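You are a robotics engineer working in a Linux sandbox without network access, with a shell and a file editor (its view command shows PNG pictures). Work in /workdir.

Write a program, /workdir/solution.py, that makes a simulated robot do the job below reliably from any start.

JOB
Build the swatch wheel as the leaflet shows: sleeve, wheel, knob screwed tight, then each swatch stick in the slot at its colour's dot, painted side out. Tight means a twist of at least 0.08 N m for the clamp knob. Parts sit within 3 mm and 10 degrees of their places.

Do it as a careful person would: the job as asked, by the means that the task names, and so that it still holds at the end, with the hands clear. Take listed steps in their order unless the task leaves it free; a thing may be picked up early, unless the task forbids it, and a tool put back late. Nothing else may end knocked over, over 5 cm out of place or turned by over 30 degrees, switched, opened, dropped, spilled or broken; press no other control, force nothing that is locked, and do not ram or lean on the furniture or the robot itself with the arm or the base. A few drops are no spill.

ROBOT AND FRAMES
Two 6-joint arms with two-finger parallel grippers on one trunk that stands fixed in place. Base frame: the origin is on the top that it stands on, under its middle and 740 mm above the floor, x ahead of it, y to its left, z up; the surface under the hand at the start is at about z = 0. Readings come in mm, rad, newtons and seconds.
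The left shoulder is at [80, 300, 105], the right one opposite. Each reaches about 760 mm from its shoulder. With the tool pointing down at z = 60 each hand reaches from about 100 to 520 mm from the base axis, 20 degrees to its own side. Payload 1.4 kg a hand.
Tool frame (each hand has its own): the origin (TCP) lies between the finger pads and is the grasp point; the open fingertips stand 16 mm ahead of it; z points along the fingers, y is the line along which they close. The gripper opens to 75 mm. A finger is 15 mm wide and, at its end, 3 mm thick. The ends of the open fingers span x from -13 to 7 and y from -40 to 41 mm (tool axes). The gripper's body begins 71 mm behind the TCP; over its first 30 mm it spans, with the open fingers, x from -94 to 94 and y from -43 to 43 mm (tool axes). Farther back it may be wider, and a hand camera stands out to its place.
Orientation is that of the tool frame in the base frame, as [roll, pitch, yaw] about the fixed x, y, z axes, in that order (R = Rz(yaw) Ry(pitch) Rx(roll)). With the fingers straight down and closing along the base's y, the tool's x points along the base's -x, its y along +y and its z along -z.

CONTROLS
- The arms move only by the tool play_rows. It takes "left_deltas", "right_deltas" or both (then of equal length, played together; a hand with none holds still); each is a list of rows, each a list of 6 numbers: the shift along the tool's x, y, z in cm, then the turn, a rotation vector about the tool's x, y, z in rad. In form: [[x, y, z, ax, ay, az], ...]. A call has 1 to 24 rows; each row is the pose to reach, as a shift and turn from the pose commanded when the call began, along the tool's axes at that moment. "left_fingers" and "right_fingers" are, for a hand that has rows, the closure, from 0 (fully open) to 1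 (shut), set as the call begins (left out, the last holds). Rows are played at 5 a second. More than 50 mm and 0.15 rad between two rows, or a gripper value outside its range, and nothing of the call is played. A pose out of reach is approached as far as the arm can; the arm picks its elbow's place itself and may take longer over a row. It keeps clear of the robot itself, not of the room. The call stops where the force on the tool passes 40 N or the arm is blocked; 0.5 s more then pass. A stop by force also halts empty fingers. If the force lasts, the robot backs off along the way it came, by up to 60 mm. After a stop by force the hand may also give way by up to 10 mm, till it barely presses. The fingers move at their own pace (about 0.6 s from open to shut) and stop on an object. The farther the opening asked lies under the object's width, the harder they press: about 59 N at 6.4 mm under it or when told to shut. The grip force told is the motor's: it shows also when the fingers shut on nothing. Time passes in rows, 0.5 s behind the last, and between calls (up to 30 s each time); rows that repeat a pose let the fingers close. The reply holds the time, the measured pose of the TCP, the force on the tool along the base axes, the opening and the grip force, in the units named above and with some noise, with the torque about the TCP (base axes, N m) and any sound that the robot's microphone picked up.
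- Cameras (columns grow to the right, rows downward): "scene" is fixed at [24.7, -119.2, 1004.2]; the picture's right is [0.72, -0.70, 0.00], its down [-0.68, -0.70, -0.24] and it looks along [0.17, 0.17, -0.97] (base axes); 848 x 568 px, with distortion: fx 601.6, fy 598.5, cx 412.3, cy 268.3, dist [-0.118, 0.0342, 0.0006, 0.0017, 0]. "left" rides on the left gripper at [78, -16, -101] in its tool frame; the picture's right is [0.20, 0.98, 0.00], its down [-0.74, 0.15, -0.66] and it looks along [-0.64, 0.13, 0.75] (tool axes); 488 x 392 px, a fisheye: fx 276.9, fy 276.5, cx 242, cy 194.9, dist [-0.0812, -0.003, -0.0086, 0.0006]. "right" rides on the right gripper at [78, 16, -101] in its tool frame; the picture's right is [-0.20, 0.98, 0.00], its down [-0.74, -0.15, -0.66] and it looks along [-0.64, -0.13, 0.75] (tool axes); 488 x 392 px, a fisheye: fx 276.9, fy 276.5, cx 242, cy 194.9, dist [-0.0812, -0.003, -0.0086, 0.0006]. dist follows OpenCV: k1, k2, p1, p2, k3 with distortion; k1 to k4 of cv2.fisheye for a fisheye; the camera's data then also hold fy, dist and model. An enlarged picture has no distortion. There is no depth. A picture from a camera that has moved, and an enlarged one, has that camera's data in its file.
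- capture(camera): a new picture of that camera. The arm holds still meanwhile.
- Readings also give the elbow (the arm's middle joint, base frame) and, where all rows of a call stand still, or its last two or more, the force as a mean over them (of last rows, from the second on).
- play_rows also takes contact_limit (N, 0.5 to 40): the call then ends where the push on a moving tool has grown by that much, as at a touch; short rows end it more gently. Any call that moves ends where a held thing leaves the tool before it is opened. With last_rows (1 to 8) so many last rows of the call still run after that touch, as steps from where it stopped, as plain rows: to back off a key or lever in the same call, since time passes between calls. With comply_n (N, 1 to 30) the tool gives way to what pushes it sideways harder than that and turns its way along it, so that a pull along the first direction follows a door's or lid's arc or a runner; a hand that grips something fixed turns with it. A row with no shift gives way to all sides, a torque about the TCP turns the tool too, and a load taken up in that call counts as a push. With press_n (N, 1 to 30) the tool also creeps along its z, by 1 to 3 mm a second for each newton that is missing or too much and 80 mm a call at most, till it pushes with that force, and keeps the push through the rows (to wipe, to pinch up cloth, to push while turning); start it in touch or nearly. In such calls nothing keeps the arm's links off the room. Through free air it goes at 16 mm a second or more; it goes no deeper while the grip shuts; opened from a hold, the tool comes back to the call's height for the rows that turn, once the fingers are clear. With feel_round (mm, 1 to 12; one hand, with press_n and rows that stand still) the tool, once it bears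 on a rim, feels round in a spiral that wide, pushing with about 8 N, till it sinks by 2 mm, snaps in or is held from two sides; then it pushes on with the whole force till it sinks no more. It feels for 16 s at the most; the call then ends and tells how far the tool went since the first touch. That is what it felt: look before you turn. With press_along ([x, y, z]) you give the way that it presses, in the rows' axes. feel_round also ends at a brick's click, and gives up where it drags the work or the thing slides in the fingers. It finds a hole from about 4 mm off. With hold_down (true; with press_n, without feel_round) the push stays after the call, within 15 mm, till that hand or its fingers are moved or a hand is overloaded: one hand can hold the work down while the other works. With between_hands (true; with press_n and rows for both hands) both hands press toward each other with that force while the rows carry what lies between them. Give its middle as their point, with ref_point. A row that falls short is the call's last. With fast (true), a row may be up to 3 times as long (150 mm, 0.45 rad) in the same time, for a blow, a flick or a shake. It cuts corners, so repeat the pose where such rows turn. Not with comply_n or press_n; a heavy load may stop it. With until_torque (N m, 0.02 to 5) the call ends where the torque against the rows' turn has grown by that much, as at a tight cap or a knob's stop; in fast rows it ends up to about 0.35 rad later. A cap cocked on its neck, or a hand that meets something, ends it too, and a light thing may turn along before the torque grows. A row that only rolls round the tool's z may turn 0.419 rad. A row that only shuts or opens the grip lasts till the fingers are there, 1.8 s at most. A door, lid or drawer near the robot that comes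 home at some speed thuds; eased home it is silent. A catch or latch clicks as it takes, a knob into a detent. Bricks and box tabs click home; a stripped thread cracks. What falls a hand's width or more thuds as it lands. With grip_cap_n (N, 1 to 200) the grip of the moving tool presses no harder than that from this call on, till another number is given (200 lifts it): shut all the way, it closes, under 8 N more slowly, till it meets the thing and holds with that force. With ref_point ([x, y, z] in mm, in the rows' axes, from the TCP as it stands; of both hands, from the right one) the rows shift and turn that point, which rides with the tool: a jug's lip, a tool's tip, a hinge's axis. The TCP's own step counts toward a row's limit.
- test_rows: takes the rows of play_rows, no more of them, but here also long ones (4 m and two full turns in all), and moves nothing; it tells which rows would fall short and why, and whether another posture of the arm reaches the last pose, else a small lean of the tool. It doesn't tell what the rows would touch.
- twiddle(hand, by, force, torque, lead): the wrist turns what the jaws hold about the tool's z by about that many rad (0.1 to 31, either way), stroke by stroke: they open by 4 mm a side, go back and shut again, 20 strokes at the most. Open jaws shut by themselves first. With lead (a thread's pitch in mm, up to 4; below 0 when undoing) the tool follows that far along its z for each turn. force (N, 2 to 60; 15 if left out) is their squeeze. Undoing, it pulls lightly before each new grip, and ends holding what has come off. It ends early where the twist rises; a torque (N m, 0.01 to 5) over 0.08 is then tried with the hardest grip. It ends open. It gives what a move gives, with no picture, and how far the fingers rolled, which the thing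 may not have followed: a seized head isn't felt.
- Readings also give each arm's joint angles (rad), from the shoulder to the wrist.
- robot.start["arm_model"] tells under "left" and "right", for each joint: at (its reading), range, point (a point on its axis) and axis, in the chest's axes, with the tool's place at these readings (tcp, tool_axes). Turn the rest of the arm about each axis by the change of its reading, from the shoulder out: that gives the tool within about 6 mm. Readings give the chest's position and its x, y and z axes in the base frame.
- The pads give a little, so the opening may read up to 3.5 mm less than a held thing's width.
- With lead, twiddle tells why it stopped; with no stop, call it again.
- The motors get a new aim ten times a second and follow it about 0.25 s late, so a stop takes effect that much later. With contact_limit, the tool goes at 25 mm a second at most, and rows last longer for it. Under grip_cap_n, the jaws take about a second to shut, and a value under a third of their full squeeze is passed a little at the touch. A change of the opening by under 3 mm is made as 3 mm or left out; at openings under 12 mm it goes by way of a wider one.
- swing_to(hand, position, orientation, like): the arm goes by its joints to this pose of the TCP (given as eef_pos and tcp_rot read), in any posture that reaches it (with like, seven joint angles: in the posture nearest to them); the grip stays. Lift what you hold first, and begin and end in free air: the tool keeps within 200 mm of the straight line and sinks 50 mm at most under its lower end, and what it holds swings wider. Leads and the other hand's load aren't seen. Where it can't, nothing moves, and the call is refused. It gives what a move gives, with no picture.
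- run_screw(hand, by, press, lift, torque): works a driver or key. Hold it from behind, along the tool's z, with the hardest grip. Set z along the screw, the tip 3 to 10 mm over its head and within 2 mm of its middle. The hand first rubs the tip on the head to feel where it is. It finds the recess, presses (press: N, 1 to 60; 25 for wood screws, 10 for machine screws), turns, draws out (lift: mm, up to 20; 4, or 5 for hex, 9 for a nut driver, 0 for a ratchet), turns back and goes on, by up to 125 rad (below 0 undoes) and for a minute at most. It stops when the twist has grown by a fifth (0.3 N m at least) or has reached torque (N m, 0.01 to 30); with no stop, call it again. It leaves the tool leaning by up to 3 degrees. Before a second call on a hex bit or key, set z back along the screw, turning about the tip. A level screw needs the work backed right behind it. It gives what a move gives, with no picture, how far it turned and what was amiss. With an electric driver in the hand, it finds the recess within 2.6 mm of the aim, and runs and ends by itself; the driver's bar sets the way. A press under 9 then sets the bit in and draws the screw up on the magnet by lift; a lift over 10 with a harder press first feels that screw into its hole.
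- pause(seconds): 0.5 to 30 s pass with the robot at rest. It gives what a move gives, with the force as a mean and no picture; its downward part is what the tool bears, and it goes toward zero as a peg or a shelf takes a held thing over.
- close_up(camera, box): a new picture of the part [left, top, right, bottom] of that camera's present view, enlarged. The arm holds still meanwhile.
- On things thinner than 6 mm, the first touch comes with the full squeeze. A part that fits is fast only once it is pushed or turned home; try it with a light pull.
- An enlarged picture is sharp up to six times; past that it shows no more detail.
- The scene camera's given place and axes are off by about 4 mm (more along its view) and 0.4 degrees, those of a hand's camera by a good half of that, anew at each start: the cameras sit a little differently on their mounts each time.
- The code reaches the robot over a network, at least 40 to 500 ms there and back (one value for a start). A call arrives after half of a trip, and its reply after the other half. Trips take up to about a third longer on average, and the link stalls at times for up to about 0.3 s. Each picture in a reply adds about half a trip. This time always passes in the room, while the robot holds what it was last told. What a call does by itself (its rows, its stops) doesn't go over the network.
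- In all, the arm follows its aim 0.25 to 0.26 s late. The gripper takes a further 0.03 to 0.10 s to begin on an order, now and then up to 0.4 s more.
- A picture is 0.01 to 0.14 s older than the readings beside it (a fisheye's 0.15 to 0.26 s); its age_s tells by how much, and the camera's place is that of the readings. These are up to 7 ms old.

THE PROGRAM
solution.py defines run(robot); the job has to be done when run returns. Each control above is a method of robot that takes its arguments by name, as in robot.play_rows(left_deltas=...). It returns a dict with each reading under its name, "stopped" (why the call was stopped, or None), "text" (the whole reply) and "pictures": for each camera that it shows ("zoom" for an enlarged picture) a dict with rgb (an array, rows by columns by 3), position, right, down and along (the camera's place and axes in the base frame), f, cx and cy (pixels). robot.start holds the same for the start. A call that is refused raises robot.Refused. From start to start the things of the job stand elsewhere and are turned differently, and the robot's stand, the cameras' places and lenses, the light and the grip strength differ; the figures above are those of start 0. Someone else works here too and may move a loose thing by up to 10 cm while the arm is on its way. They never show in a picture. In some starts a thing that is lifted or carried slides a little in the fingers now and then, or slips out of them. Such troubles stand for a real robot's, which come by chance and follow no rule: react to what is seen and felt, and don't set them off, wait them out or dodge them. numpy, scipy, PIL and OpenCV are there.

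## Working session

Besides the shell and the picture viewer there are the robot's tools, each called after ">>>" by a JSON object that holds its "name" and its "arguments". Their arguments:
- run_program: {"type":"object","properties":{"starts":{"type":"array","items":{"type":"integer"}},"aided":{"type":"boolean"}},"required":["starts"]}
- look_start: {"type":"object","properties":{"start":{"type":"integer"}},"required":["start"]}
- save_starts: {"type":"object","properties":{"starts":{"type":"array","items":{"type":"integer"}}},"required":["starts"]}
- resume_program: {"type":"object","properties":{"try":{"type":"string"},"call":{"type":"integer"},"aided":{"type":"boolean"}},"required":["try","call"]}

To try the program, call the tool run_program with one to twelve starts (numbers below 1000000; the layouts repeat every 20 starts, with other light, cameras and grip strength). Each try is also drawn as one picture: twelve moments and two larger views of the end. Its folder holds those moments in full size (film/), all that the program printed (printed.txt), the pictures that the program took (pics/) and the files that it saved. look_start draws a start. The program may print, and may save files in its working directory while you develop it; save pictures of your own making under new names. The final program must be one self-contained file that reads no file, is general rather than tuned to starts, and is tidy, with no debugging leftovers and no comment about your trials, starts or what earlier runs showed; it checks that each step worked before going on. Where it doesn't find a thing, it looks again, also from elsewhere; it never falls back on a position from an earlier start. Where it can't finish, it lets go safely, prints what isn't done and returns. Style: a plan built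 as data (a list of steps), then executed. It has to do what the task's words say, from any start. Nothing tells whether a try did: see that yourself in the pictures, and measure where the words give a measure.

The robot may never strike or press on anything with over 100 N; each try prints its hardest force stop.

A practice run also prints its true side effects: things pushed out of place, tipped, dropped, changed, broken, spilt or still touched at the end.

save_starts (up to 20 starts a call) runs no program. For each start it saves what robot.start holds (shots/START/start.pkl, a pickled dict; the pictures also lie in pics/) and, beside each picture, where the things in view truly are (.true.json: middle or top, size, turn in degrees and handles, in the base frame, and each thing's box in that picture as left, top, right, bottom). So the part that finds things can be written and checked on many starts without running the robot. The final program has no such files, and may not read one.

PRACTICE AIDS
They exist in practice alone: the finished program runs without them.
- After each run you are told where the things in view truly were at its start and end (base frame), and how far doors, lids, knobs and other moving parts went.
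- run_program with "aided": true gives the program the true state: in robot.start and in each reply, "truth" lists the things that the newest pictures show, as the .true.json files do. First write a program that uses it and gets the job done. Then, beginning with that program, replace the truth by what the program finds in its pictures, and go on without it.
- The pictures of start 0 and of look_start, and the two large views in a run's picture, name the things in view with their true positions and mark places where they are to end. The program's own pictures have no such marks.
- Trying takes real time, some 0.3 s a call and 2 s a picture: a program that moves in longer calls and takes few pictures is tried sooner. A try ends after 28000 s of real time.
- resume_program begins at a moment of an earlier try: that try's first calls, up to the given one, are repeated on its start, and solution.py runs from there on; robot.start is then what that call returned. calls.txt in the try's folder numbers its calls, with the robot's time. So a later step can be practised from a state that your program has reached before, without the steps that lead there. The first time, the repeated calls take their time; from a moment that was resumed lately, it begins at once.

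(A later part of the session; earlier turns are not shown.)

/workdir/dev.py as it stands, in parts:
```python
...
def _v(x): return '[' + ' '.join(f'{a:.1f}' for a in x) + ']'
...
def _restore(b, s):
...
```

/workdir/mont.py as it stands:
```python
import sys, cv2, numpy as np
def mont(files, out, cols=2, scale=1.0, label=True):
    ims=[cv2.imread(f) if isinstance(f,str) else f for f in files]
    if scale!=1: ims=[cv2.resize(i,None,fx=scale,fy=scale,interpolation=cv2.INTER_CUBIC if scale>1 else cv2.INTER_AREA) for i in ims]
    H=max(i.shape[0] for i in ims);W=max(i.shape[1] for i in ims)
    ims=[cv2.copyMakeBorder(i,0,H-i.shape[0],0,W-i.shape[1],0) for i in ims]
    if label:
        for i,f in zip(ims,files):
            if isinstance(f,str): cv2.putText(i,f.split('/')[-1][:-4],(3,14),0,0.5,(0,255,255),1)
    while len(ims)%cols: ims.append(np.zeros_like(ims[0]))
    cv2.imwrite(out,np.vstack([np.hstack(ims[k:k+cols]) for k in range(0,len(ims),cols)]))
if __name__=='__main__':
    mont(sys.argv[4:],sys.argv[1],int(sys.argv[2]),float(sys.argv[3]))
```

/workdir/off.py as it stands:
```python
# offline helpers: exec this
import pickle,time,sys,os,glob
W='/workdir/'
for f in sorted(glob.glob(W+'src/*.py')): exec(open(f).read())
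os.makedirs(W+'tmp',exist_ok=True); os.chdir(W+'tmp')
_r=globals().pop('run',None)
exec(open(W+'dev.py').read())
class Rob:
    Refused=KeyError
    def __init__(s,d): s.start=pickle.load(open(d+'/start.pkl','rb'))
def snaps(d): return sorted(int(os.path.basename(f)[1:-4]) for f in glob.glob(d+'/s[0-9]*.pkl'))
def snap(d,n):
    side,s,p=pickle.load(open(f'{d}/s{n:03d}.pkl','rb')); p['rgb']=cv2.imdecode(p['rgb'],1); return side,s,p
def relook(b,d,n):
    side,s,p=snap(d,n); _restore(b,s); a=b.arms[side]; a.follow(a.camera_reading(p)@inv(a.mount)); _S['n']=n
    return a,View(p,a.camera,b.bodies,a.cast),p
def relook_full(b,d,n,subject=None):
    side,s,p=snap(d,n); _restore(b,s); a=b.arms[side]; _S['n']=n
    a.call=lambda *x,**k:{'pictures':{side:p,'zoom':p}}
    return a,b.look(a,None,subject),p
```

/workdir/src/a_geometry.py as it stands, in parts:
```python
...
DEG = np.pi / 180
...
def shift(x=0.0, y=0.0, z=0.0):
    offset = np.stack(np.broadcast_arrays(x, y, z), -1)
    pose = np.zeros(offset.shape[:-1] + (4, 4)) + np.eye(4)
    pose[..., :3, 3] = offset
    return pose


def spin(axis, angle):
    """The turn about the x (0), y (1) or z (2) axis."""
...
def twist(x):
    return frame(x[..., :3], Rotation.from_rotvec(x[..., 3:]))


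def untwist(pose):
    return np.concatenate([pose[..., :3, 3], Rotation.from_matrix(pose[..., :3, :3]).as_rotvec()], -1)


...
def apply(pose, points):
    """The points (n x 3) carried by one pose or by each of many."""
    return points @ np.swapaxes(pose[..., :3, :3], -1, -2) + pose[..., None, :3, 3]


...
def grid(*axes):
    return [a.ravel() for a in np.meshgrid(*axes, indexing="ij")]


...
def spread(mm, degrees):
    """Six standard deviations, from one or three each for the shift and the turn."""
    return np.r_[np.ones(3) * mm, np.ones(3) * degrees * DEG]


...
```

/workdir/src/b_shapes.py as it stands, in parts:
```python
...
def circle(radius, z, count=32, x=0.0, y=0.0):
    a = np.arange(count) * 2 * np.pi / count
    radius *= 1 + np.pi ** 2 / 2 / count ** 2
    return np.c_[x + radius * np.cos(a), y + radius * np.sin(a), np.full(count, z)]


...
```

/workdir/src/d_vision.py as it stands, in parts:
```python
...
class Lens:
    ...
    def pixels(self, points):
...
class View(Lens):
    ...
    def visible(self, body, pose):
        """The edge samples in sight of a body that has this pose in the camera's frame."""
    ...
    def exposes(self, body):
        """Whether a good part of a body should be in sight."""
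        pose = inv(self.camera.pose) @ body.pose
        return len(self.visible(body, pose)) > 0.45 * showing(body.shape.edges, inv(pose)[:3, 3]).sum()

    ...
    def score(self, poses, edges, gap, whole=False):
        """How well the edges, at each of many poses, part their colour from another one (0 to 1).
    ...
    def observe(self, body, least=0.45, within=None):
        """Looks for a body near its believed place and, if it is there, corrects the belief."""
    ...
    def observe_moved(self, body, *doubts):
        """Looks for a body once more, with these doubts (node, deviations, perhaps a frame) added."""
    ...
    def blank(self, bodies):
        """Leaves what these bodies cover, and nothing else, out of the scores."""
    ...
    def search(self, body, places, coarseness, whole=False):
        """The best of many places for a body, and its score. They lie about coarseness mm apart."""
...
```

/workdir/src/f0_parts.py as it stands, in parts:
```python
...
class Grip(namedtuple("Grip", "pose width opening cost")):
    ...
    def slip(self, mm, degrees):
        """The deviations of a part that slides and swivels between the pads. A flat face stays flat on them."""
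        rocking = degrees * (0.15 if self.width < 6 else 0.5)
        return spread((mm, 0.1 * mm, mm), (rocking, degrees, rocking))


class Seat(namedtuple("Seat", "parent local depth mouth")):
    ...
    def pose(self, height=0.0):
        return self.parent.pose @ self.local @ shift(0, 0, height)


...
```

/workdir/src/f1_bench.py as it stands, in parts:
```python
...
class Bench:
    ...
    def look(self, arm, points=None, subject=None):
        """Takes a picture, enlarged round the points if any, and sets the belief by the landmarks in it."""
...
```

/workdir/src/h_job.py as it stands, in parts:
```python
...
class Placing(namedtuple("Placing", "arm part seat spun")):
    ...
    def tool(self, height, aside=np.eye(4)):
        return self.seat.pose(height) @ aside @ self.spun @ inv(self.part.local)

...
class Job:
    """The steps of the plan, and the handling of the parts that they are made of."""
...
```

```bash
cd /workdir && grep -v -E "ok rack|ok foot|ok wheel|finger n" runs/027_start201/log.txt | sed -n '/===== fit pink/,/===== fit purple/p' | cut -c1-175 | head -120
```

```text
191 ===== fit pink
191 PLAN grip pink left open 22 q [4.0 -22.0 120.0 82.0 -16.0 -80.0] tilt 16 0.0s
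192 l play_ 11 [235.8 311.7 106.2 -179.8 15.5 -90.9] w 21.6 F [1.6 -0.9 1.6] 
193 l PIC [174, 0, 382, 208]
193    ok pink n76 s0.85 x3 [-0.1 0.4 -0.0 -2.8 -3.7 0.6]
194 l play_ 7 [236.3 310.8 72.7 179.9 15.8 -90.2] w 21.6 F [0.1 0.9 1.1] 
195 l play_ 2 [234.4 310.8 71.6 179.2 15.8 -91.9] w 21.6 F [-1.0 -1.1 0.2] 
196 l PIC [145, 0, 405, 260]
196    ok pink n72 s0.77 x6 [0.6 0.4 -0.9 -1.2 -0.7 -5.4]
197 l play_ 2 [235.2 310.2 72.8 179.9 15.6 -91.3] w 21.6 F [-0.2 0.0 -0.4] 
198 l play_ 2 [235.0 309.2 71.6 179.4 15.2 -91.5] w 21.6 F [-0.5 0.4 -0.5] 
199 l play_ 4 [235.5 309.2 71.3 179.5 15.2 -91.4] w 2.4 F [-0.8 -0.4 -0.2] T [-0.01, 0.04, 0.01] G 52.9 
200 l play_ 4 [236.3 309.0 85.5 179.5 15.2 -91.4] w 2.4 F [-0.5 0.3 -0.9] 
201 l play_ 3 [235.9 309.6 104.3 179.5 15.2 -91.2] w 2.4 F [-0.1 -1.4 -1.9] 
201 PLAN seat wheel goal [358.0 47.1 76.3 -0.3 0.2 22.9] q [-41.0 25.0 56.0 89.0 5.0 31.0] 0.0s
202 l play_ 23 [364.7 47.5 182.9 179.5 12.0 114.1] w 2.4 F [2.8 -2.4 1.9] off [6.8 -4.0 42.3 -0.3 -0.7 1.3] 
203 r play_ 11 [399.5 -157.1 230.0 179.5 32.9 -121.6] w 74.8 F [-3.1 -0.5 -1.8] 
204 l PIC [54, 0, 279, 225]
204    ok pink n75 s0.83 x13 [0.8 -11.0 0.2 -6.5 -1.4 -4.2]
205 r PIC [297, 3, 478, 185]
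205    FAIL pink n85 s0.85 x47 [-0.1 1.1 3.9 3.4 1.8 3.1]
205 SETBACK the pink has slid in the fingers
206 l swing 0 [364.4 48.3 181.7 179.6 11.7 114.4] w 2.4 F [-0.4 -0.8 0.3] 
207 r swing 0 [398.8 -156.4 230.4 179.7 32.9 -121.3] w 74.8 F [1.1 -0.2 1.0] 
207 PLAN seat wheel SPARE [309.0 84.4 76.3 0.1 0.2 82.4] q [-38.0 15.0 70.0 91.0 -2.0 -25.0] 0.4s
208 r play_ 11 [272.9 -354.3 237.3 -179.9 25.6 165.9] w 74.8 F [1.9 0.2 3.3] 
209 l play_ 9 [309.1 77.1 183.7 -177.7 5.7 171.8] w 2.4 F [2.8 -2.4 0.8] off [-9.3 -6.1 42.7 -0.9 1.1 -1.1] 
210 r play_ 13 [400.4 -107.2 232.8 179.8 33.2 -106.3] w 74.8 F [-1.1 0.5 -1.6] 
211 l PIC [73, 0, 302, 228]
211    ok pink n83 s0.94 x6 [0.6 -3.4 -4.9 -4.8 -1.2 -1.7]
212 r PIC [261, 0, 449, 188]
212    FAIL pink n93 s0.40 x18 [-0.3 3.3 7.7 1.6 0.3 0.1]
212 SETBACK the pink has slid in the fingers
213 l swing 0 [308.9 77.1 183.3 -177.8 5.7 171.8] w 2.4 F [1.6 -0.7 1.0] off [-8.8 -9.1 37.7 -5.7 0.2 -1.0] 
214 r swing 0 [400.0 -106.9 232.9 180.0 33.1 -106.0] w 74.8 F [0.7 0.1 -0.6] 
214 PLAN seat wheel SPARE [277.4 80.5 76.4 0.2 0.0 112.2] q [-38.0 9.0 76.0 94.0 1.0 -55.0] 0.4s
215 r play_ 13 [272.5 -353.5 237.5 179.6 25.7 165.9] w 74.8 F [1.4 -0.7 2.0] 
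216 l play_ 7 [280.3 77.0 187.0 -176.1 1.7 -158.0] w 2.4 F [-1.5 -0.1 -1.1] off [-7.6 -4.9 40.9 -1.7 1.9 -0.8] 
217 r play_ 15 [273.9 -102.2 242.5 179.2 40.9 -91.9] w 74.8 F [-0.3 -1.2 -1.8] 
218 l PIC [79, 0, 296, 217]
218    ok pink n90 s0.87 x3 [0.4 -2.8 -6.1 -3.6 -0.9 -2.1]
219 r PIC [130, 2, 306, 178]
219    FAIL pink n108 s0.21 x3 [-0.7 0.1 0.8 1.2 -0.0 -2.6]
219 SETBACK the pink has slid in the fingers
220 l play_ 5 [305.8 55.6 213.9 -170.1 4.8 -157.5] w 2.4 F [0.4 -0.6 -0.4] 
221 l swing 0 [306.1 55.4 213.6 -170.2 4.8 -157.5] w 2.4 F [-0.1 -0.4 -0.4] 
222 r swing 0 [274.4 -101.3 242.4 179.7 40.8 -91.5] w 74.8 F [-0.3 0.1 0.3] 
222 PLAN seat rack SPARE [234.9 314.5 7.8 0.2 0.0 179.5] q [24.0 -21.0 119.0 83.0 4.0 -62.0] 0.5s
223 r play_ 15 [272.6 -353.0 238.0 179.7 25.8 165.9] w 74.8 F [1.7 0.0 1.3] 
224 l play_ 11 [238.1 317.7 146.0 -177.1 -2.8 -90.2] w 2.4 F [1.2 0.4 1.7] off [-5.0 -3.6 62.3 -0.8 0.3 -0.7] 
225 r play_ 16 [195.3 154.0 232.2 -170.6 57.2 -127.9] w 74.8 F [-0.8 -0.2 0.8] 
226 r play_ 15 [95.1 197.4 220.9 -174.0 62.2 -122.6] w 74.8 F [0.8 -0.2 1.3]  right hand out of reach, approached as far as the arm can: r
226 SETBACK the right arm: a row fell short
227 r swing 0 [95.5 197.1 221.3 -174.0 62.2 -122.7] w 74.8 F [0.3 0.8 0.8] 
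228 r play_ 17 [100.6 192.2 227.9 -171.4 61.1 -121.2] w 74.8 F [0.6 -4.4 -2.5]  right hand out of reach, approached as far as the arm can: r
228 SETBACK the right arm: a row fell short
229 SETBACK swing_to was refused: it found no way there; nothing moved
229 REFUSED swing_to was refused: it found no way there; nothing moved
230 SETBACK swing_to was refused: it found no way there; nothing moved
230 REFUSED swing_to was refused: it found no way there; nothing moved
231 SETBACK swing_to was refused: it found no way there; nothing moved
231 REFUSED swing_to was refused: it found no way there; nothing moved
232 SETBACK swing_to was refused: it found no way there; nothing moved
232 REFUSED swing_to was refused: it found no way there; nothing moved
233 SETBACK swing_to was refused: it found no way there; nothing moved
233 REFUSED swing_to was refused: it found no way there; nothing moved
233 GIVEUP
233 ===== empty_hands
234 r swing 0 [100.6 192.2 228.5 -171.3 61.1 -121.1] w 74.8 F [0.3 1.6 1.9] 
235 r play_ 22 [272.4 -358.3 236.3 -179.4 25.8 165.1] w 74.8 F [0.7 -0.2 2.9] 
236 l swing 0 [238.1 317.8 146.0 -177.1 -2.8 -90.1] w 2.4 F [-0.6 0.6 -0.1] off [-4.9 -3.8 62.2 -0.8 0.2 -0.6] 
237 l play_ 13 [319.6 263.0 116.7 -176.7 -3.4 -179.7] w 2.4 F [3.1 -0.4 1.2] 
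238 l play_ 8 [319.4 262.1 85.7 -177.1 -2.5 179.1] w 2.4 F [-0.4 0.8 1.4] 
239 l play_ 4 [319.4 262.1 85.6 -177.1 -2.5 179.1] w 22.4 F [-0.3 0.3 -0.4] 
240 l play_ 9 [320.0 262.1 140.3 -177.1 -2.7 179.0] w 22.4 F [-1.2 -0.6 -0.7] 
240 ===== fit purple
```

```bash
cd /workdir/runs/027_start201 && python3 ../../mont.py /workdir/tmp/m.jpg 3 0.48 v196.jpg v204.jpg v205.jpg v211.jpg v212.jpg v219.jpg
```

```text
(no output)
```

View /workdir/tmp/m.jpg

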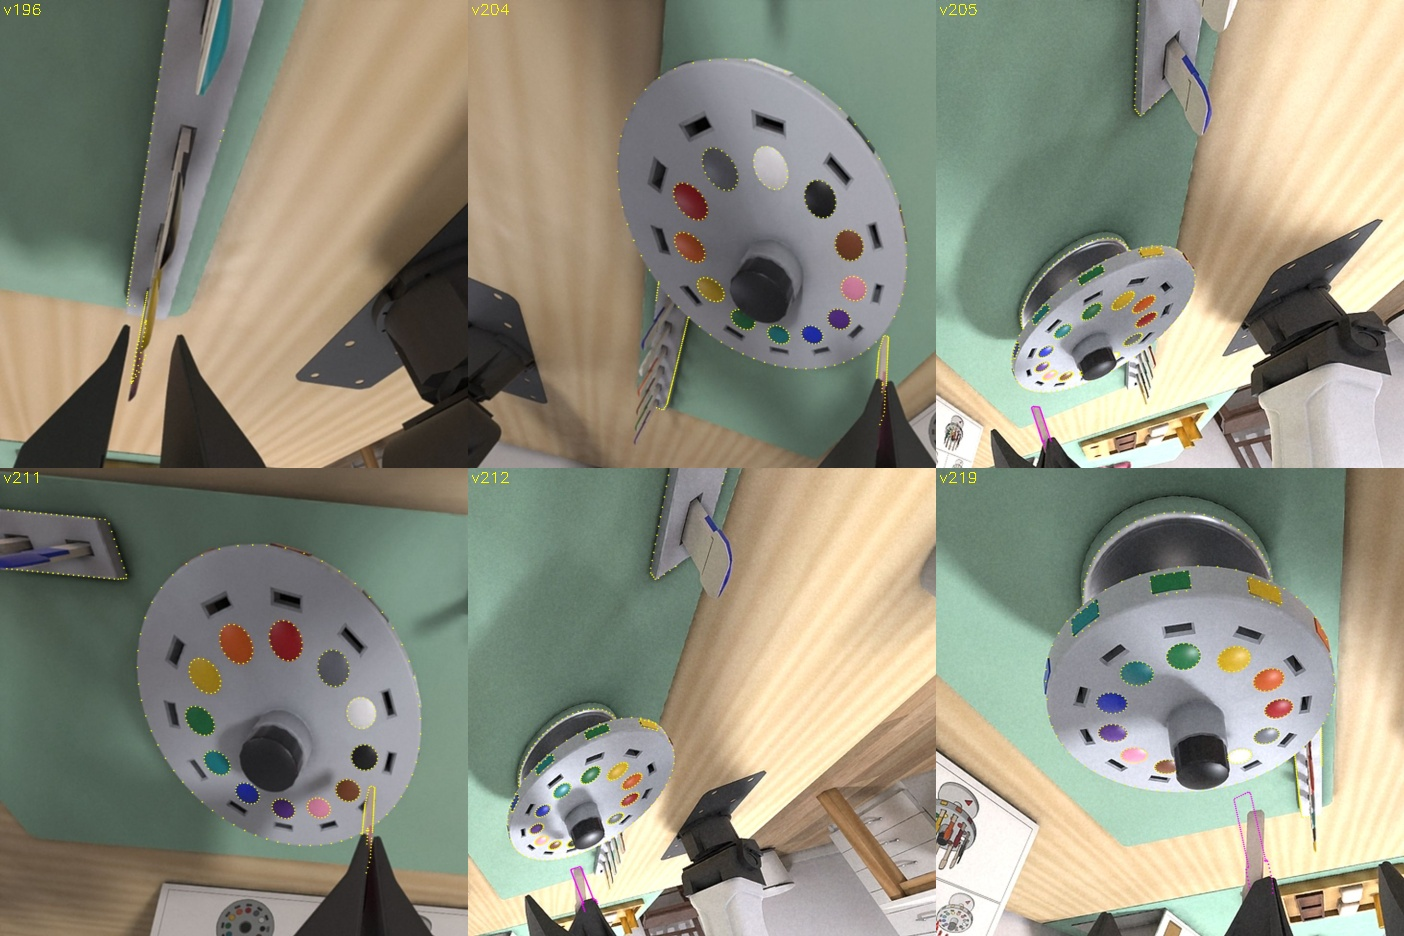

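```bash
cd /workdir && grep -E "^(225|226|228) r play" runs/027_start201/log.txt | cut -c60-700; grep -h "out of reach" runs/02[0-5]*/log.txt | cut -c1-330 | head; grep -v -E "ok rack|ok foot|ok wheel|finger n" runs/027_start201/log.txt | sed -n '/===== fit purple/,$p' | grep -E "=====|ok |FAIL|BLOCKED|SETBACK|PLAN seat|PIC" | awk '/PIC/{s=$2; next} {print s, $0}' | cut -c1-100 | head -90
```

```text
8 F [-0.8 -0.2 0.8] 
 F [0.8 -0.2 1.3]  right hand out of reach, approached as far as the arm can: r
8 F [0.6 -4.4 -2.5]  right hand out of reach, approached as far as the arm can: r
414 l play_ 18 [180.1 172.5 105.6 177.1 -32.8 7.6] w 24.1 F [0.0 -1.7 0.8]  left hand out of reach, approached as far as the arm can: ro
417 l play_ 3 [180.3 181.4 67.7 178.7 -34.5 3.2] w 24.1 F [0.0 -1.3 0.1]  left hand out of reach, approached as far as the arm can: ro
420 l play_ 5 [185.6 178.8 56.9 178.6 -20.6 0.7] w 24.1 F [-0.3 -1.8 -0.6]  left hand out of reach, approached as far as the arm can: ro
423 l play_ 4 [183.5 160.4 53.4 178.8 -26.6 0.5] w 24.1 F [-0.3 -1.9 1.2]  left hand out of reach, approached as far as the arm can: ro
426 l play_ 3 [182.7 160.0 53.9 178.5 -26.7 0.7] w 24.1 F [0.8 0.2 0.4]  left hand out of reach, approached as far as the arm can: ro
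429 l play_ 2 [182.0 180.9 55.8 178.9 -27.1 0.6] w 24.1 F [0.8 -0.3 1.5]  left hand out of reach, approached as far as the arm can: ro
430 l play_ 6 [181.6 181.6 56.2 178.8 -27.1 0.8] w 24.1 F [1.0 -0.9 -0.7]  left hand out of reach, approached as far as the arm can: ro
431 l play_ 6 [181.6 181.7 56.2 178.8 -27.1 0.8] w 24.1 F [-0.3 -0.6 0.6]  left hand out of reach, approached as far as the arm can: ro
710 l play_ 11 [177.1 175.6 56.7 -178.5 49.1 -179.1] w 24.5 F [1.8 1.1 0.5]  left hand out of reach, approached as far as the arm can: ro
713 l play_ 2 [177.4 176.5 57.2 -177.9 49.3 -178.6] w 24.5 F [-0.6 -0.4 0.6]  left hand out of reach, approached as far as the arm can: ro
 240 ===== fit purple
r 243    ok purple n76 s0.93 x4 [1.2 -0.1 0.2 -1.2 -4.5 -1.6]
r 246    ok purple n73 s0.93 x8 [-1.2 0.4 -0.6 0.6 0.8 -1.9]
r 249 PLAN seat wheel goal [362.6 13.9 76.2 -0.2 0.1 -8.0] q [44.0 28.0 53.0 80.0 -16.0 -35.0] 0.0s
r 253    ok purple n98 s0.88 x5 [1.1 3.9 -1.9 3.8 -0.8 -2.3]
l 254    ok purple n83 s0.74 x4 [-0.1 -1.9 2.2 -0.0 0.1 2.2]
r 256    ok purple n97 s0.90 x2 [-0.2 0.2 -0.0 -0.2 -0.1 0.8]
l 257    ok purple n73 s0.79 x2 [-0.5 0.2 0.5 0.0 0.1 1.2]
r 266    ok purple n104 s0.85 x1 [-0.1 -0.0 -0.1 0.8 0.1 -2.6]
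l 267    ok purple n105 s0.73 x1 [0.2 -0.5 -0.7 -0.7 0.2 -1.0]
l 267 ===== fit blue
l 270    FAIL blue n104 s0.40 x7 [-1.3 -0.4 0.9 -3.8 5.4 1.1]
l 273    FAIL blue n104 s0.42 x11 [-1.8 1.0 -1.0 -1.7 6.1 5.9]
l 276 PLAN seat wheel SPARE [295.6 -39.4 76.5 -0.2 -0.3 -95.1] q [-61.0 18.0 67.0 76.0 -26.0 -47.0] 
l 279    ok blue n121 s0.75 x1 [0.1 -0.7 0.5 -0.5 -0.2 -2.0]
r 280    ok blue n108 s0.87 x4 [1.5 0.5 -0.4 0.6 0.0 2.1]
l 283    ok blue n121 s0.73 x3 [-0.4 0.4 -0.3 0.0 0.1 1.4]
r 284    ok blue n106 s0.90 x3 [0.1 -0.1 -0.5 0.1 0.1 -0.5]
l 290    FAIL blue n106 s0.47 x6 [1.0 -0.4 0.5 -1.1 0.9 5.3]
r 291    ok blue n122 s0.97 x1 [0.0 0.1 0.0 0.1 -0.4 2.3]
r 294    ok blue n104 s0.74 x4 [-0.3 -0.3 0.8 -0.4 1.2 -4.4]
r 297    ok blue n104 s0.78 x6 [0.5 -0.1 0.4 -0.1 -0.2 -6.0]
r 300 PLAN seat wheel goal [352.2 -14.1 76.2 -0.2 -0.0 -35.0] q [44.0 12.0 78.0 61.0 -7.0 -9.0] 0.0s
r 303    ok blue n92 s0.92 x1 [0.2 1.5 -0.6 1.2 -0.5 1.2]
l 304    ok blue n86 s0.65 x2 [-0.5 0.4 0.3 0.9 -0.1 1.2]
r 306    ok blue n94 s0.83 x1 [0.1 -0.1 0.1 -0.1 0.0 -0.6]
l 307    ok blue n85 s0.93 x2 [-0.4 -0.2 0.3 -0.4 0.2 1.7]
r 314    ok blue n104 s0.77 x4 [-0.0 -0.5 0.9 -4.0 0.5 -3.1]
l 315    ok blue n105 s0.80 x10 [-0.3 0.1 0.9 2.9 -0.7 -2.1]
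l 315 ===== fit teal
l 318    FAIL teal n47 s0.53 x24 [-0.7 0.2 -0.3 1.4 -4.2 14.5]
l 321    FAIL wheel n17 s0.50 x1 [0.1 -0.1 0.5 -0.0 0.1 -0.0]
l 321    ok teal n57 s0.68 x0 [-0.0 0.1 -0.3 -0.6 -1.1 1.0]
l 326 PLAN seat wheel SPARE [298.3 -39.7 76.3 0.0 -0.2 -92.6] q [-61.0 19.0 67.0 77.0 -28.0 -49.0] 0
l 329    ok teal n121 s0.72 x1 [-0.4 1.8 -0.7 1.2 0.1 -2.3]
r 330    ok teal n101 s0.88 x11 [1.8 -2.9 2.4 -0.9 -0.3 0.8]
l 333    ok teal n121 s0.70 x6 [-0.6 0.3 -0.2 -0.1 0.1 1.8]
r 334    ok teal n98 s0.90 x2 [0.6 -0.4 0.4 0.0 0.0 -0.6]
l 342    ok teal n110 s0.56 x6 [0.8 0.3 -0.4 4.2 -2.7 3.6]
r 343    ok teal n122 s0.95 x28 [2.1 0.2 1.2 -4.1 -1.1 0.0]
r 346    ok teal n104 s0.96 x3 [-0.3 -0.3 0.6 -0.1 -0.1 -3.8]
r 349    ok teal n104 s0.86 x1 [-0.0 -0.2 0.2 0.0 -0.2 -2.2]
r 353 PLAN seat wheel goal [329.6 -33.1 76.3 -0.1 -0.1 -62.5] q [48.0 6.0 84.0 61.0 9.0 18.0] 0.0s
r 356    ok teal n97 s0.90 x4 [0.5 3.9 -2.0 4.1 -0.8 0.1]
l 357    ok teal n92 s0.59 x7 [-0.5 -1.8 1.8 -1.3 0.4 -0.2]
r 361    ok teal n96 s0.77 x0 [0.0 0.1 -0.0 0.0 -0.0 1.3]
l 362    ok teal n88 s0.86 x26 [-0.7 -1.0 0.5 -2.4 0.8 1.7]
r 369    ok teal n104 s0.79 x2 [-0.0 -0.4 0.6 -3.5 0.4 -0.8]
l 370    ok teal n104 s0.79 x8 [-0.3 0.0 0.8 2.6 -0.5 -1.8]
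l 370 ===== fit grey
l 373    FAIL grey n113 s0.38 x5 [-0.0 0.2 -0.3 2.6 -0.4 6.4]
l 375    ok grey n111 s0.81 x3 [0.8 -0.0 0.5 -0.4 -5.6 -0.3]
l 378 PLAN seat wheel goal [248.6 54.9 75.9 0.1 0.1 147.8] q [-47.0 3.0 84.0 87.0 23.0 78.0] 0.0s
l 381    ok grey n112 s0.85 x3 [0.3 1.6 0.9 1.8 -1.0 -1.1]
r 382    ok grey n78 s0.90 x6 [0.4 -2.3 0.8 -1.1 0.1 -1.4]
l 384    ok grey n118 s0.80 x1 [-0.1 0.4 -0.2 0.3 -0.2 -2.1]
r 385    ok grey n76 s0.96 x1 [0.2 -0.6 -0.3 -0.4 0.1 -1.6]
l 390    ok grey n106 s0.84 x2 [-0.6 0.1 -0.2 0.4 4.9 1.6]
r 391    ok grey n104 s0.90 x7 [-0.4 -0.5 0.7 -0.8 0.4 -6.3]
r 391 ===== fit white
r 394    ok white n49 s0.93 x2 [0.8 -0.2 -0.1 0.3 -5.2 0.2]
r 396    ok white n22 s0.75 x1 [0.1 0.2 0.4 0.3 0.0 0.7]
r 399 PLAN seat wheel goal [272.5 76.6 76.0 0.2 0.0 117.5] q [63.0 27.0 54.0 80.0 12.0 33.0] 0.0s
r 402    ok white n120 s0.90 x1 [0.2 -1.6 0.3 -1.8 -0.4 1.1]
l 403    ok white n102 s0.59 x8 [1.2 0.9 0.7 1.9 -0.4 -4.9]
r 406    ok white n83 s0.88 x1 [-0.0 -0.3 -0.3 -0.2 -0.0 2.8]
l 407    ok white n102 s0.75 x2 [0.2 0.3 0.1 -0.4 0.1 -2.9]
r 413    ok white n81 s0.95 x4 [-1.3 -0.1 -0.1 -0.4 3.4 0.1]
l 414    ok white n122 s0.82 x2 [0.9 -0.2 0.7 0.4 -0.3 -2.5]
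l 414 ===== withdraw
```

```bash
cd /workdir && cat > tmp/slide.py <<'E'
exec(open('/workdir/off.py').read())
import re
log=lambda *a: None
def pairs(d):
    L=open(d+'/log.txt').read().split('\n'); out=[]; armed=False
    pics=[]
    for l in L:
        if 'PLAN seat wheel' in l or 'PLAN seat rack' in l: armed=True; pics=[]
        elif 'SETBACK' in l or 'PLAN grip' in l: armed=False
        m=re.match(r'\s*(\d+) ([lr]) PIC',l)
        if armed and m:
            pics.append((int(m[1]),m[2]))
            if len(pics)==2:
                armed=False
                if pics[1][0]==pics[0][0]+1 and pics[0][1]!=pics[1][1]: out.append(pics[0][0])
    return out
def setup(job,d,n):
    b=job.bench; side,s,p=snap(d,n); side2,_,p2=snap(d,n+1); _restore(b,s)
    a,w=b.arms[side],b.arms[side2]
    if not a.held: a,w,p,p2=w,a,p2,p
    a.call=lambda *x,**k:{'pictures':{a.side:p,'zoom':p}}; w.call=lambda *x,**k:{'pictures':{w.side:p2,'zoom':p2}}
    return a,w,a.held
def old(b,a,w,part):
    shown=[]
    for h in (a,w):
        v=b.look(h,None,part)
        if v.exposes(part) and not v.observe(part) and not any(shown): v.observe_moved(part,(part,part.grip.slip(5,10),inv(part.local)))
        shown.append(part in v.shown)
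    return shown
def new(b,a,w,part):
    vs=[b.look(h,None,part) for h in (a,w)]; shown=[]
    for v in vs[::-1]:
        if v.exposes(part) and not v.observe(part) and not any(shown): v.observe_moved(part,(part,part.grip.slip(5,10),inv(part.local)))
        shown.append(part in v.shown)
    return shown[::-1]
def trial(job,d,n,f,slide=None):
    a,w,part=setup(job,d,n)
    if slide is not None: part.local=twist(slide)@part.local
    sh=f(job.bench,a,w,part)
    return sh,inv(job.bench.wheel.pose)@part.pose,part
if __name__=='__main__' and len(sys.argv)>1 and sys.argv[1]!='lib':
    rnd=np.random.default_rng(1); res={}
    fs=[globals()[k] for k in sys.argv[1].split(',')]
    for d in sys.argv[2:]:
        d='/workdir/'+d; job=Job(Rob(d))
        for n in pairs(d):
            sh,ref,part=trial(job,d,n,new)
            if not sh[1]: print(d[-12:],n,part.name,'watcher misses',sh); continue
            for size in (1,2):
                ang=rnd.uniform(0,2*np.pi); sl=np.r_[3.5*size*np.cos(ang),0,3.5*size*np.sin(ang),0,rnd.choice([-1,1])*rnd.uniform(2,7)*size*DEG,0]
                for f in fs:
                    sh,T,_=trial(job,d,n,f,sl); e=untwist(inv(ref)@T)/spread(1,1)
                    good=abs(e[0])<0.8 and abs(e[1])<1.2 and abs(e[3])<3
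                    res.setdefault((f.__name__,size),[]).append((good,sh[1],sh[0]))
    for k,v in res.items():
        v=np.array(v); print(k,len(v),'good',v[:,0].sum(),'bad but watcher shown',(~v[:,0]&v[:,1]).sum(),'bad, own only',(~v[:,0]&~v[:,1]&v[:,2]).sum(),'none',(~v[:,1]&~v[:,2]).sum())
E
(time python3 tmp/slide.py old,new runs/022_start46 runs/022_start49 runs/027_start201 > tmp/o1.txt 2>&1) 2>&1 | grep real & python3 tmp/slide.py old,new runs/022_start58 runs/022_start50 runs/022_start51 > tmp/o2.txt 2>&1; wait; cat tmp/o1.txt tmp/o2.txt
```

```text
real	2m11.366s
('old', 1) 40 good 29 bad but watcher shown 1 bad, own only 10 none 0
('new', 1) 40 good 39 bad but watcher shown 0 bad, own only 1 none 0
('old', 2) 40 good 15 bad but watcher shown 2 bad, own only 23 none 0
('new', 2) 40 good 32 bad but watcher shown 1 bad, own only 7 none 0
('old', 1) 43 good 33 bad but watcher shown 2 bad, own only 8 none 0
('new', 1) 43 good 42 bad but watcher shown 1 bad, own only 0 none 0
('old', 2) 43 good 14 bad but watcher shown 8 bad, own only 21 none 0
('new', 2) 43 good 34 bad but watcher shown 3 bad, own only 6 none 0
```

```bash
cd /workdir && python3 - <<'E'
s=open('tmp/slide.py').read()
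s=s.replace("def trial(",'''_x,_z,_a=grid(np.arange(-14,15,2),np.arange(-14,15,2),np.arange(-36,37,3)*DEG)
SL=shift(_x,0,_z)@spin(1,_a)
def regrid(v,a,part,least=0.6):
    before=part.local; v.blank(a.fingers)
    place=v.search(part,a.tool.pose@SL@before,2.5,WHOLE)[0]; v.blank([])
    if place is None: return False
    part.local=inv(a.tool.pose)@place
    if v.observe_moved(part,(part,part.grip.slip(1.5,3),inv(part.local))): return True
    part.local=before; return False
WHOLE=False
def mk(least,whole):
  def f(b,a,w,part):
    global WHOLE; WHOLE=whole
    vs=[b.look(h,None,part) for h in (a,w)]; v=vs[1]
    if v.exposes(part) and not v.observe(part,least): regrid(v,a,part) or v.observe(part)
    vs[0].observe(part)
    return [part in v.shown for v in vs]
  f.__name__=f'g{least}_{whole}'; return f
g1,g2,g3,g4=mk(.45,False),mk(.65,False),mk(.65,True),mk(2,True)
def trial(''').replace("for size in (1,2):","for size in (1,2,3):")
open('tmp/slide.py','w').write(s)
E
(time python3 tmp/slide.py g1,g2,g3,g4 runs/022_start46 runs/027_start201 > tmp/o1.txt 2>&1) 2>&1 | grep real & python3 tmp/slide.py g1,g2,g3,g4 runs/022_start58 runs/022_start50 > tmp/o2.txt 2>&1; wait; sort tmp/o1.txt; sort tmp/o2.txt
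```

```text
real	8m2.275s
('g0.45_False', 1) 25 good 25 bad but watcher shown 0 bad, own only 0 none 0
('g0.45_False', 2) 25 good 18 bad but watcher shown 2 bad, own only 5 none 0
('g0.45_False', 3) 25 good 20 bad but watcher shown 0 bad, own only 5 none 0
('g0.65_False', 1) 25 good 25 bad but watcher shown 0 bad, own only 0 none 0
('g0.65_False', 2) 25 good 18 bad but watcher shown 2 bad, own only 5 none 0
('g0.65_False', 3) 25 good 20 bad but watcher shown 0 bad, own only 5 none 0
('g0.65_True', 1) 25 good 25 bad but watcher shown 0 bad, own only 0 none 0
('g0.65_True', 2) 25 good 20 bad but watcher shown 1 bad, own only 4 none 0
('g0.65_True', 3) 25 good 18 bad but watcher shown 0 bad, own only 7 none 0
('g2_True', 1) 25 good 24 bad but watcher shown 1 bad, own only 0 none 0
('g2_True', 2) 25 good 19 bad but watcher shown 2 bad, own only 4 none 0
('g2_True', 3) 25 good 17 bad but watcher shown 1 bad, own only 7 none 0
('g0.45_False', 1) 30 good 28 bad but watcher shown 0 bad, own only 2 none 0
('g0.45_False', 2) 30 good 22 bad but watcher shown 4 bad, own only 4 none 0
('g0.45_False', 3) 30 good 21 bad but watcher shown 3 bad, own only 6 none 0
('g0.65_False', 1) 30 good 28 bad but watcher shown 0 bad, own only 2 none 0
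('g0.65_False', 2) 30 good 22 bad but watcher shown 4 bad, own only 4 none 0
('g0.65_False', 3) 30 good 22 bad but watcher shown 2 bad, own only 6 none 0
('g0.65_True', 1) 30 good 28 bad but watcher shown 0 bad, own only 2 none 0
('g0.65_True', 2) 30 good 23 bad but watcher shown 3 bad, own only 4 none 0
('g0.65_True', 3) 30 good 16 bad but watcher shown 2 bad, own only 11 none 1
('g2_True', 1) 30 good 24 bad but watcher shown 4 bad, own only 2 none 0
('g2_True', 2) 30 good 23 bad but watcher shown 3 bad, own only 4 none 0
('g2_True', 3) 30 good 16 bad but watcher shown 2 bad, own only 11 none 1
```

```bash
cd /workdir && cat > tmp/slide2.py <<'E'
import sys; args=sys.argv[1:]; sys.argv=sys.argv[:1]
exec(open('/workdir/tmp/slide.py').read())
rnd=np.random.default_rng(1); ims=[]
for d in args:
    d='/workdir/'+d; job=Job(Rob(d)); b=job.bench
    for n in pairs(d):
        sh,ref,part=trial(job,d,n,new)
        ang=rnd.uniform(0,2*np.pi); size=2; sl=np.r_[3.5*size*np.cos(ang),0,3.5*size*np.sin(ang),0,rnd.choice([-1,1])*rnd.uniform(2,7)*size*DEG,0]
        a,w,part=setup(job,d,n); part.local=twist(sl)@part.local
        vs=[b.look(h,None,part) for h in (a,w)]; v=vs[1]; ex=v.exposes(part)
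        v.blank(a.fingers); place,sc=v.search(part,a.tool.pose@SL@part.local,2.5); tr=v.search(part,(b.wheel.pose@ref)[None],2.5)[1]; v.blank([])
        e=untwist(inv(b.wheel.pose@ref)@place)/spread(1,1)
        ok=regrid(v,a,part); e2=untwist(inv(b.wheel.pose@ref)@part.pose)/spread(1,1)
        good=ok and abs(e2[1])<1.5
        if not good or not ex: print(d[-10:],n,part.name,'exp',ex,'ok',ok,'sc %.2f true %.2f share %.2f'%(sc,tr,v.last[-1]),_v(e),_v(e2))
        if not good:
            for u in v.pixels(apply(inv(v.camera.pose)@b.wheel.pose@ref,v.visible(part,inv(v.camera.pose)@b.wheel.pose@ref)[::3,0])): cv2.circle(v.im,tuple((u*2+.5).astype(int)),1,(0,0,255),-1)
            c=(v.pixels(apply(inv(v.camera.pose)@b.wheel.pose@ref,np.array([[0,0,25.]])))[0]*2).astype(int).clip(170,v.im.shape[0]-170)
            cv2.imwrite(f'/workdir/tmp/f_{d[-2:]}_{n}.jpg',v.im[c[1]-170:c[1]+170,c[0]-170:c[0]+170])
E
rm -f tmp/f_*.jpg; python3 tmp/slide2.py runs/022_start46 runs/027_start201 > tmp/o1.txt 2>&1 & python3 tmp/slide2.py runs/022_start58 runs/022_start50 > tmp/o2.txt 2>&1; wait; cat tmp/o1.txt tmp/o2.txt | cut -c1-170; python3 mont.py tmp/m.jpg 4 1 tmp/f_*.jpg
```

```text
22_start46 375 white exp True ok False sc 0.28 true 0.24 share 0.21 [-0.4 -63.1 13.2 -43.9 0.5 0.2] [-0.5 -8.3 -6.7 -7.9 0.5 0.0]
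22_start46 529 orange exp True ok False sc 0.27 true 0.20 share 0.49 [0.1 -5.1 0.1 10.9 -0.1 0.2] [0.1 -7.7 7.0 -10.1 -0.1 0.2]
7_start201 356 teal exp True ok False sc 0.19 true 0.19 share 0.59 [0.1 -0.1 -1.1 1.6 0.1 0.0] [0.1 10.6 -4.9 13.6 0.2 -0.0]
7_start201 402 white exp True ok False sc 0.24 true 0.25 share 0.31 [-0.7 3.1 -20.1 4.2 0.5 0.1] [-0.6 8.0 -5.5 10.2 0.5 0.1]
22_start58 266 blue exp True ok False sc 0.15 true 0.14 share 0.60 [0.2 1.2 -1.4 1.5 0.1 0.0] [0.2 -0.3 5.8 -4.5 0.1 0.0]
22_start58 346 grey exp True ok True sc 0.39 true 0.36 share 0.80 [-0.3 -2.5 -14.1 -5.3 0.2 0.1] [0.5 -2.0 -12.3 -3.8 -0.5 0.1]
22_start58 373 white exp True ok False sc 0.22 true 0.21 share 0.56 [-0.7 0.5 -1.1 0.2 0.5 -0.0] [-0.8 -7.3 -6.9 -5.8 0.5 0.0]
22_start58 423 brown exp True ok True sc 0.27 true 0.25 share 0.72 [-0.8 5.7 0.7 14.4 0.6 -0.0] [-0.2 2.0 0.5 9.4 0.5 0.1]
22_start58 523 orange exp True ok False sc 0.24 true 0.17 share 0.43 [-0.0 -22.8 -1.6 -11.4 0.1 0.2] [-0.0 -9.7 7.8 -11.4 0.1 0.2]
22_start50 275 blue exp True ok False sc 0.16 true 0.15 share 0.59 [0.2 0.6 -1.2 0.8 -0.1 -0.1] [0.2 -7.1 6.4 -11.2 -0.0 -0.1]
22_start50 374 white exp True ok False sc 0.30 true 0.24 share 0.32 [-0.4 16.1 -19.8 3.0 0.2 0.1] [-0.3 -10.1 -3.0 -12.0 0.2 0.1]
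22_start50 526 orange exp True ok False sc 0.29 true 0.22 share 0.62 [0.0 5.3 -19.1 6.9 -0.1 -0.0] [0.0 -14.6 -5.7 -14.1 -0.1 -0.0]
22_start50 555 red exp True ok False sc 0.32 true 0.28 share 0.48 [-0.4 1.1 -18.3 0.6 0.4 0.1] [-0.3 17.3 -0.3 9.6 0.4 0.0]
```

View /workdir/tmp/m.jpg

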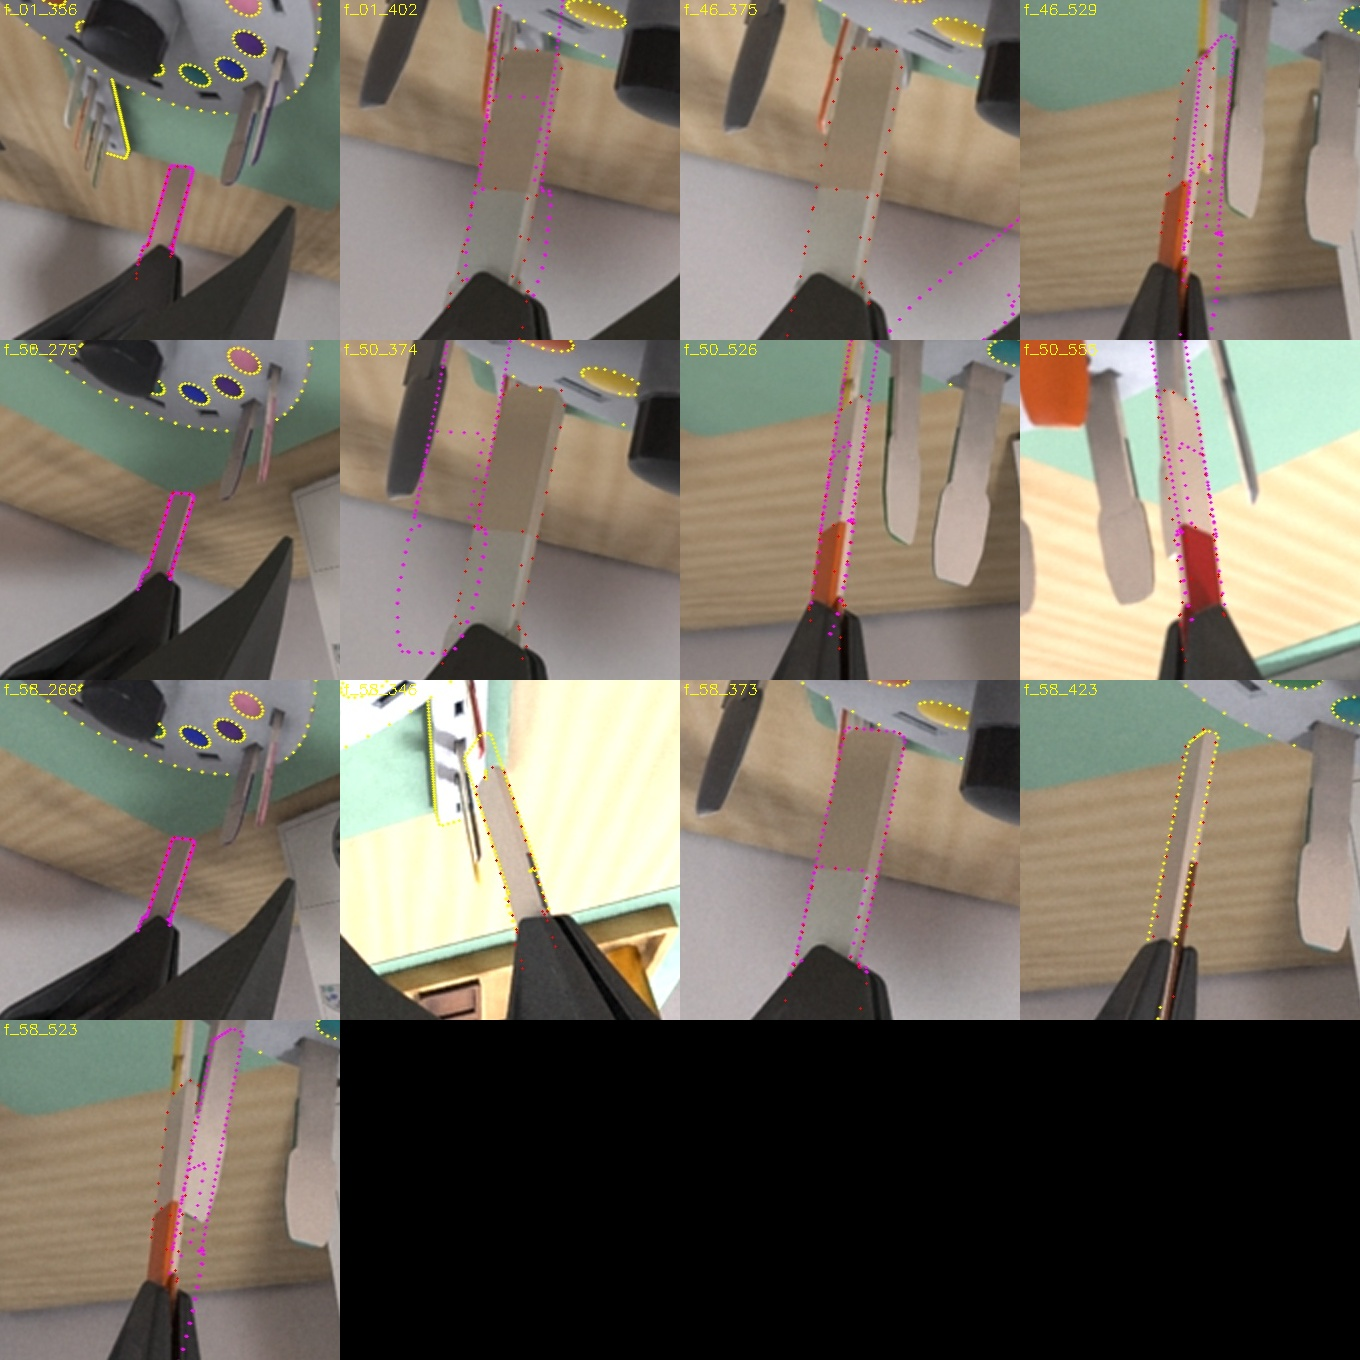

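```bash
cd /workdir && cat > tmp/slide3.py <<'E'
import sys; args=sys.argv[1:]; sys.argv=sys.argv[:1]
exec(open('/workdir/tmp/slide.py').read())
for d in args:
    d='/workdir/'+d; job=Job(Rob(d)); b=job.bench; out=[]
    for n in pairs(d):
        try:
            a,w,part=setup(job,d,n); before=part.local.copy()
            sh=new(b,a,w,part)
        except Exception as e: continue
        e=untwist(part.local@inv(before))/spread(1,1); tip=(part.local-before)[:3,3]
        out.append(e[[0,2,4]])
        if not sh[1] or norm(tip)>3.5: print(d[-11:],n,part.name,sh,'x z sw',_v(e[[0,2,4]]),'tip',_v(tip))
    print(d[-11:],len(out),'rms',_v(np.sqrt(np.mean(np.square(out),0))) if out else '')
E
ls -d runs/02[01]_*; python3 tmp/slide3.py runs/022_start4* runs/022_start5* runs/027_start201 > tmp/o1.txt 2>&1 & python3 tmp/slide3.py runs/021_* runs/020_* > tmp/o2.txt 2>&1; wait; cat tmp/o1.txt tmp/o2.txt | cut -c1-170
```

```text
runs/020_start30
runs/021_start40
runs/021_start41
runs/021_start42
runs/021_start43
runs/021_start44
runs/021_start45
022_start46 15 rms [0.8 0.5 0.8]
022_start49 15 rms [1.1 0.6 1.3]
022_start50 15 rms [1.0 0.9 1.2]
022_start51 204 pink [True, True] x z sw [0.1 -1.7 -3.6] tip [-3.7 0.7 -0.5]
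022_start51 13 rms [0.9 1.0 1.3]
022_start58 15 rms [0.9 0.6 0.7]
022_start59 0 rms 
27_start201 204 pink [True, True] x z sw [-9.0 -3.1 0.8] tip [-8.2 0.2 -3.3]
27_start201 211 pink [True, True] x z sw [-8.0 -3.5 9.6] tip [2.7 -0.2 -4.6]
27_start201 218 pink [True, True] x z sw [-11.4 -7.4 13.4] tip [4.8 -0.8 -8.9]
27_start201 10 rms [5.3 2.9 5.4]
021_start40 229 purple [True, True] x z sw [-4.8 0.2 -4.9] tip [-10.0 -1.0 2.2]
021_start40 455 brown [False, False] x z sw [0.0 0.0 -0.0] tip [0.0 0.0 0.0]
021_start40 619 orange [False, True] x z sw [1.8 0.1 2.0] tip [3.7 0.0 -1.2]
021_start40 14 rms [1.8 0.6 1.8]
021_start41 15 rms [1.2 1.0 1.0]
021_start42 13 rms [0.9 0.6 1.0]
021_start43 19 rms [1.0 0.7 1.4]
021_start44 15 rms [1.3 0.8 1.3]
021_start45 14 rms [1.3 0.6 1.5]
Traceback (most recent call last):
  File "/workdir/tmp/slide3.py", line 4, in <module>
    d='/workdir/'+d; job=Job(Rob(d)); b=job.bench; out=[]
                         ~~~^^^^^^^^
  File "<string>", line 37, in __init__
  File "<string>", line 57, in <lambda>
  File "<string>", line 61, in _
  File "<string>", line 13, in __init__
  File "<string>", line 39, in __init__
KeyError: 'left'
```

```bash
cd /workdir && python3 - <<'E'
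s=open('tmp/slide.py').read()
s=s.replace("def trial(",'''_x,_z,_a=grid(np.arange(-12,12.1,1.5),np.arange(-12,12.1,1.5),np.arange(-24,25,2)*DEG)
SL2=shift(_x,0,_z)@spin(1,_a); PEN=(_x**2+_z**2)/12**2+(_a/(24*DEG))**2
def joint(vs,a,part,pen,gap):
    places=a.tool.pose@SL2@part.local; sc=-pen*PEN
    for v in vs:
        back=inv(v.camera.pose); E=v.visible(part,back@part.pose)
        if len(E)>11: sc=sc+v.score(back@places,E[::1+len(E)//60],gap)
    return places[np.argmax(sc)]
def mj(least,pen,gap,both=True):
  def f(b,a,w,part):
    vs=[b.look(h,None,part) for h in (a,w)]; v=vs[1]
    if not v.observe(part,least):
        part.local=inv(a.tool.pose)@joint(vs if both else vs[1:],a,part,pen,gap)
        v.observe(part)
    vs[0].observe(part)
    return [part in v.shown for v in vs]
  f.__name__=f'j{least}_{pen}_{gap}_{both}'; return f
j1,j2,j3,j4=mj(.7,.02,2),mj(.7,.02,3),mj(.7,.02,2,False),mj(2,.02,2)
def trial(''',1).replace("for size in (1,2,3):","for size in (2,):")
open('tmp/slide.py','w').write(s)
E
(time python3 tmp/slide.py j1,j2,j3,j4 runs/022_start46 runs/022_start49  runs/027_start201 > tmp/o1.txt 2>&1) 2>&1 | grep real & python3 tmp/slide.py j1,j2,j3,j4 runs/022_start58 runs/022_start50 runs/022_start51 > tmp/o2.txt 2>&1; wait; sort tmp/o1.txt; sort tmp/o2.txt
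```

```text
real	5m21.913s
('j0.7_0.02_2_False', 2) 40 good 39 bad but watcher shown 1 bad, own only 0 none 0
('j0.7_0.02_2_True', 2) 40 good 39 bad but watcher shown 0 bad, own only 1 none 0
('j0.7_0.02_3_True', 2) 40 good 38 bad but watcher shown 0 bad, own only 2 none 0
('j2_0.02_2_True', 2) 40 good 39 bad but watcher shown 0 bad, own only 1 none 0
('j0.7_0.02_2_False', 2) 43 good 42 bad but watcher shown 1 bad, own only 0 none 0
('j0.7_0.02_2_True', 2) 43 good 42 bad but watcher shown 1 bad, own only 0 none 0
('j0.7_0.02_3_True', 2) 43 good 41 bad but watcher shown 2 bad, own only 0 none 0
('j2_0.02_2_True', 2) 43 good 42 bad but watcher shown 1 bad, own only 0 none 0
```

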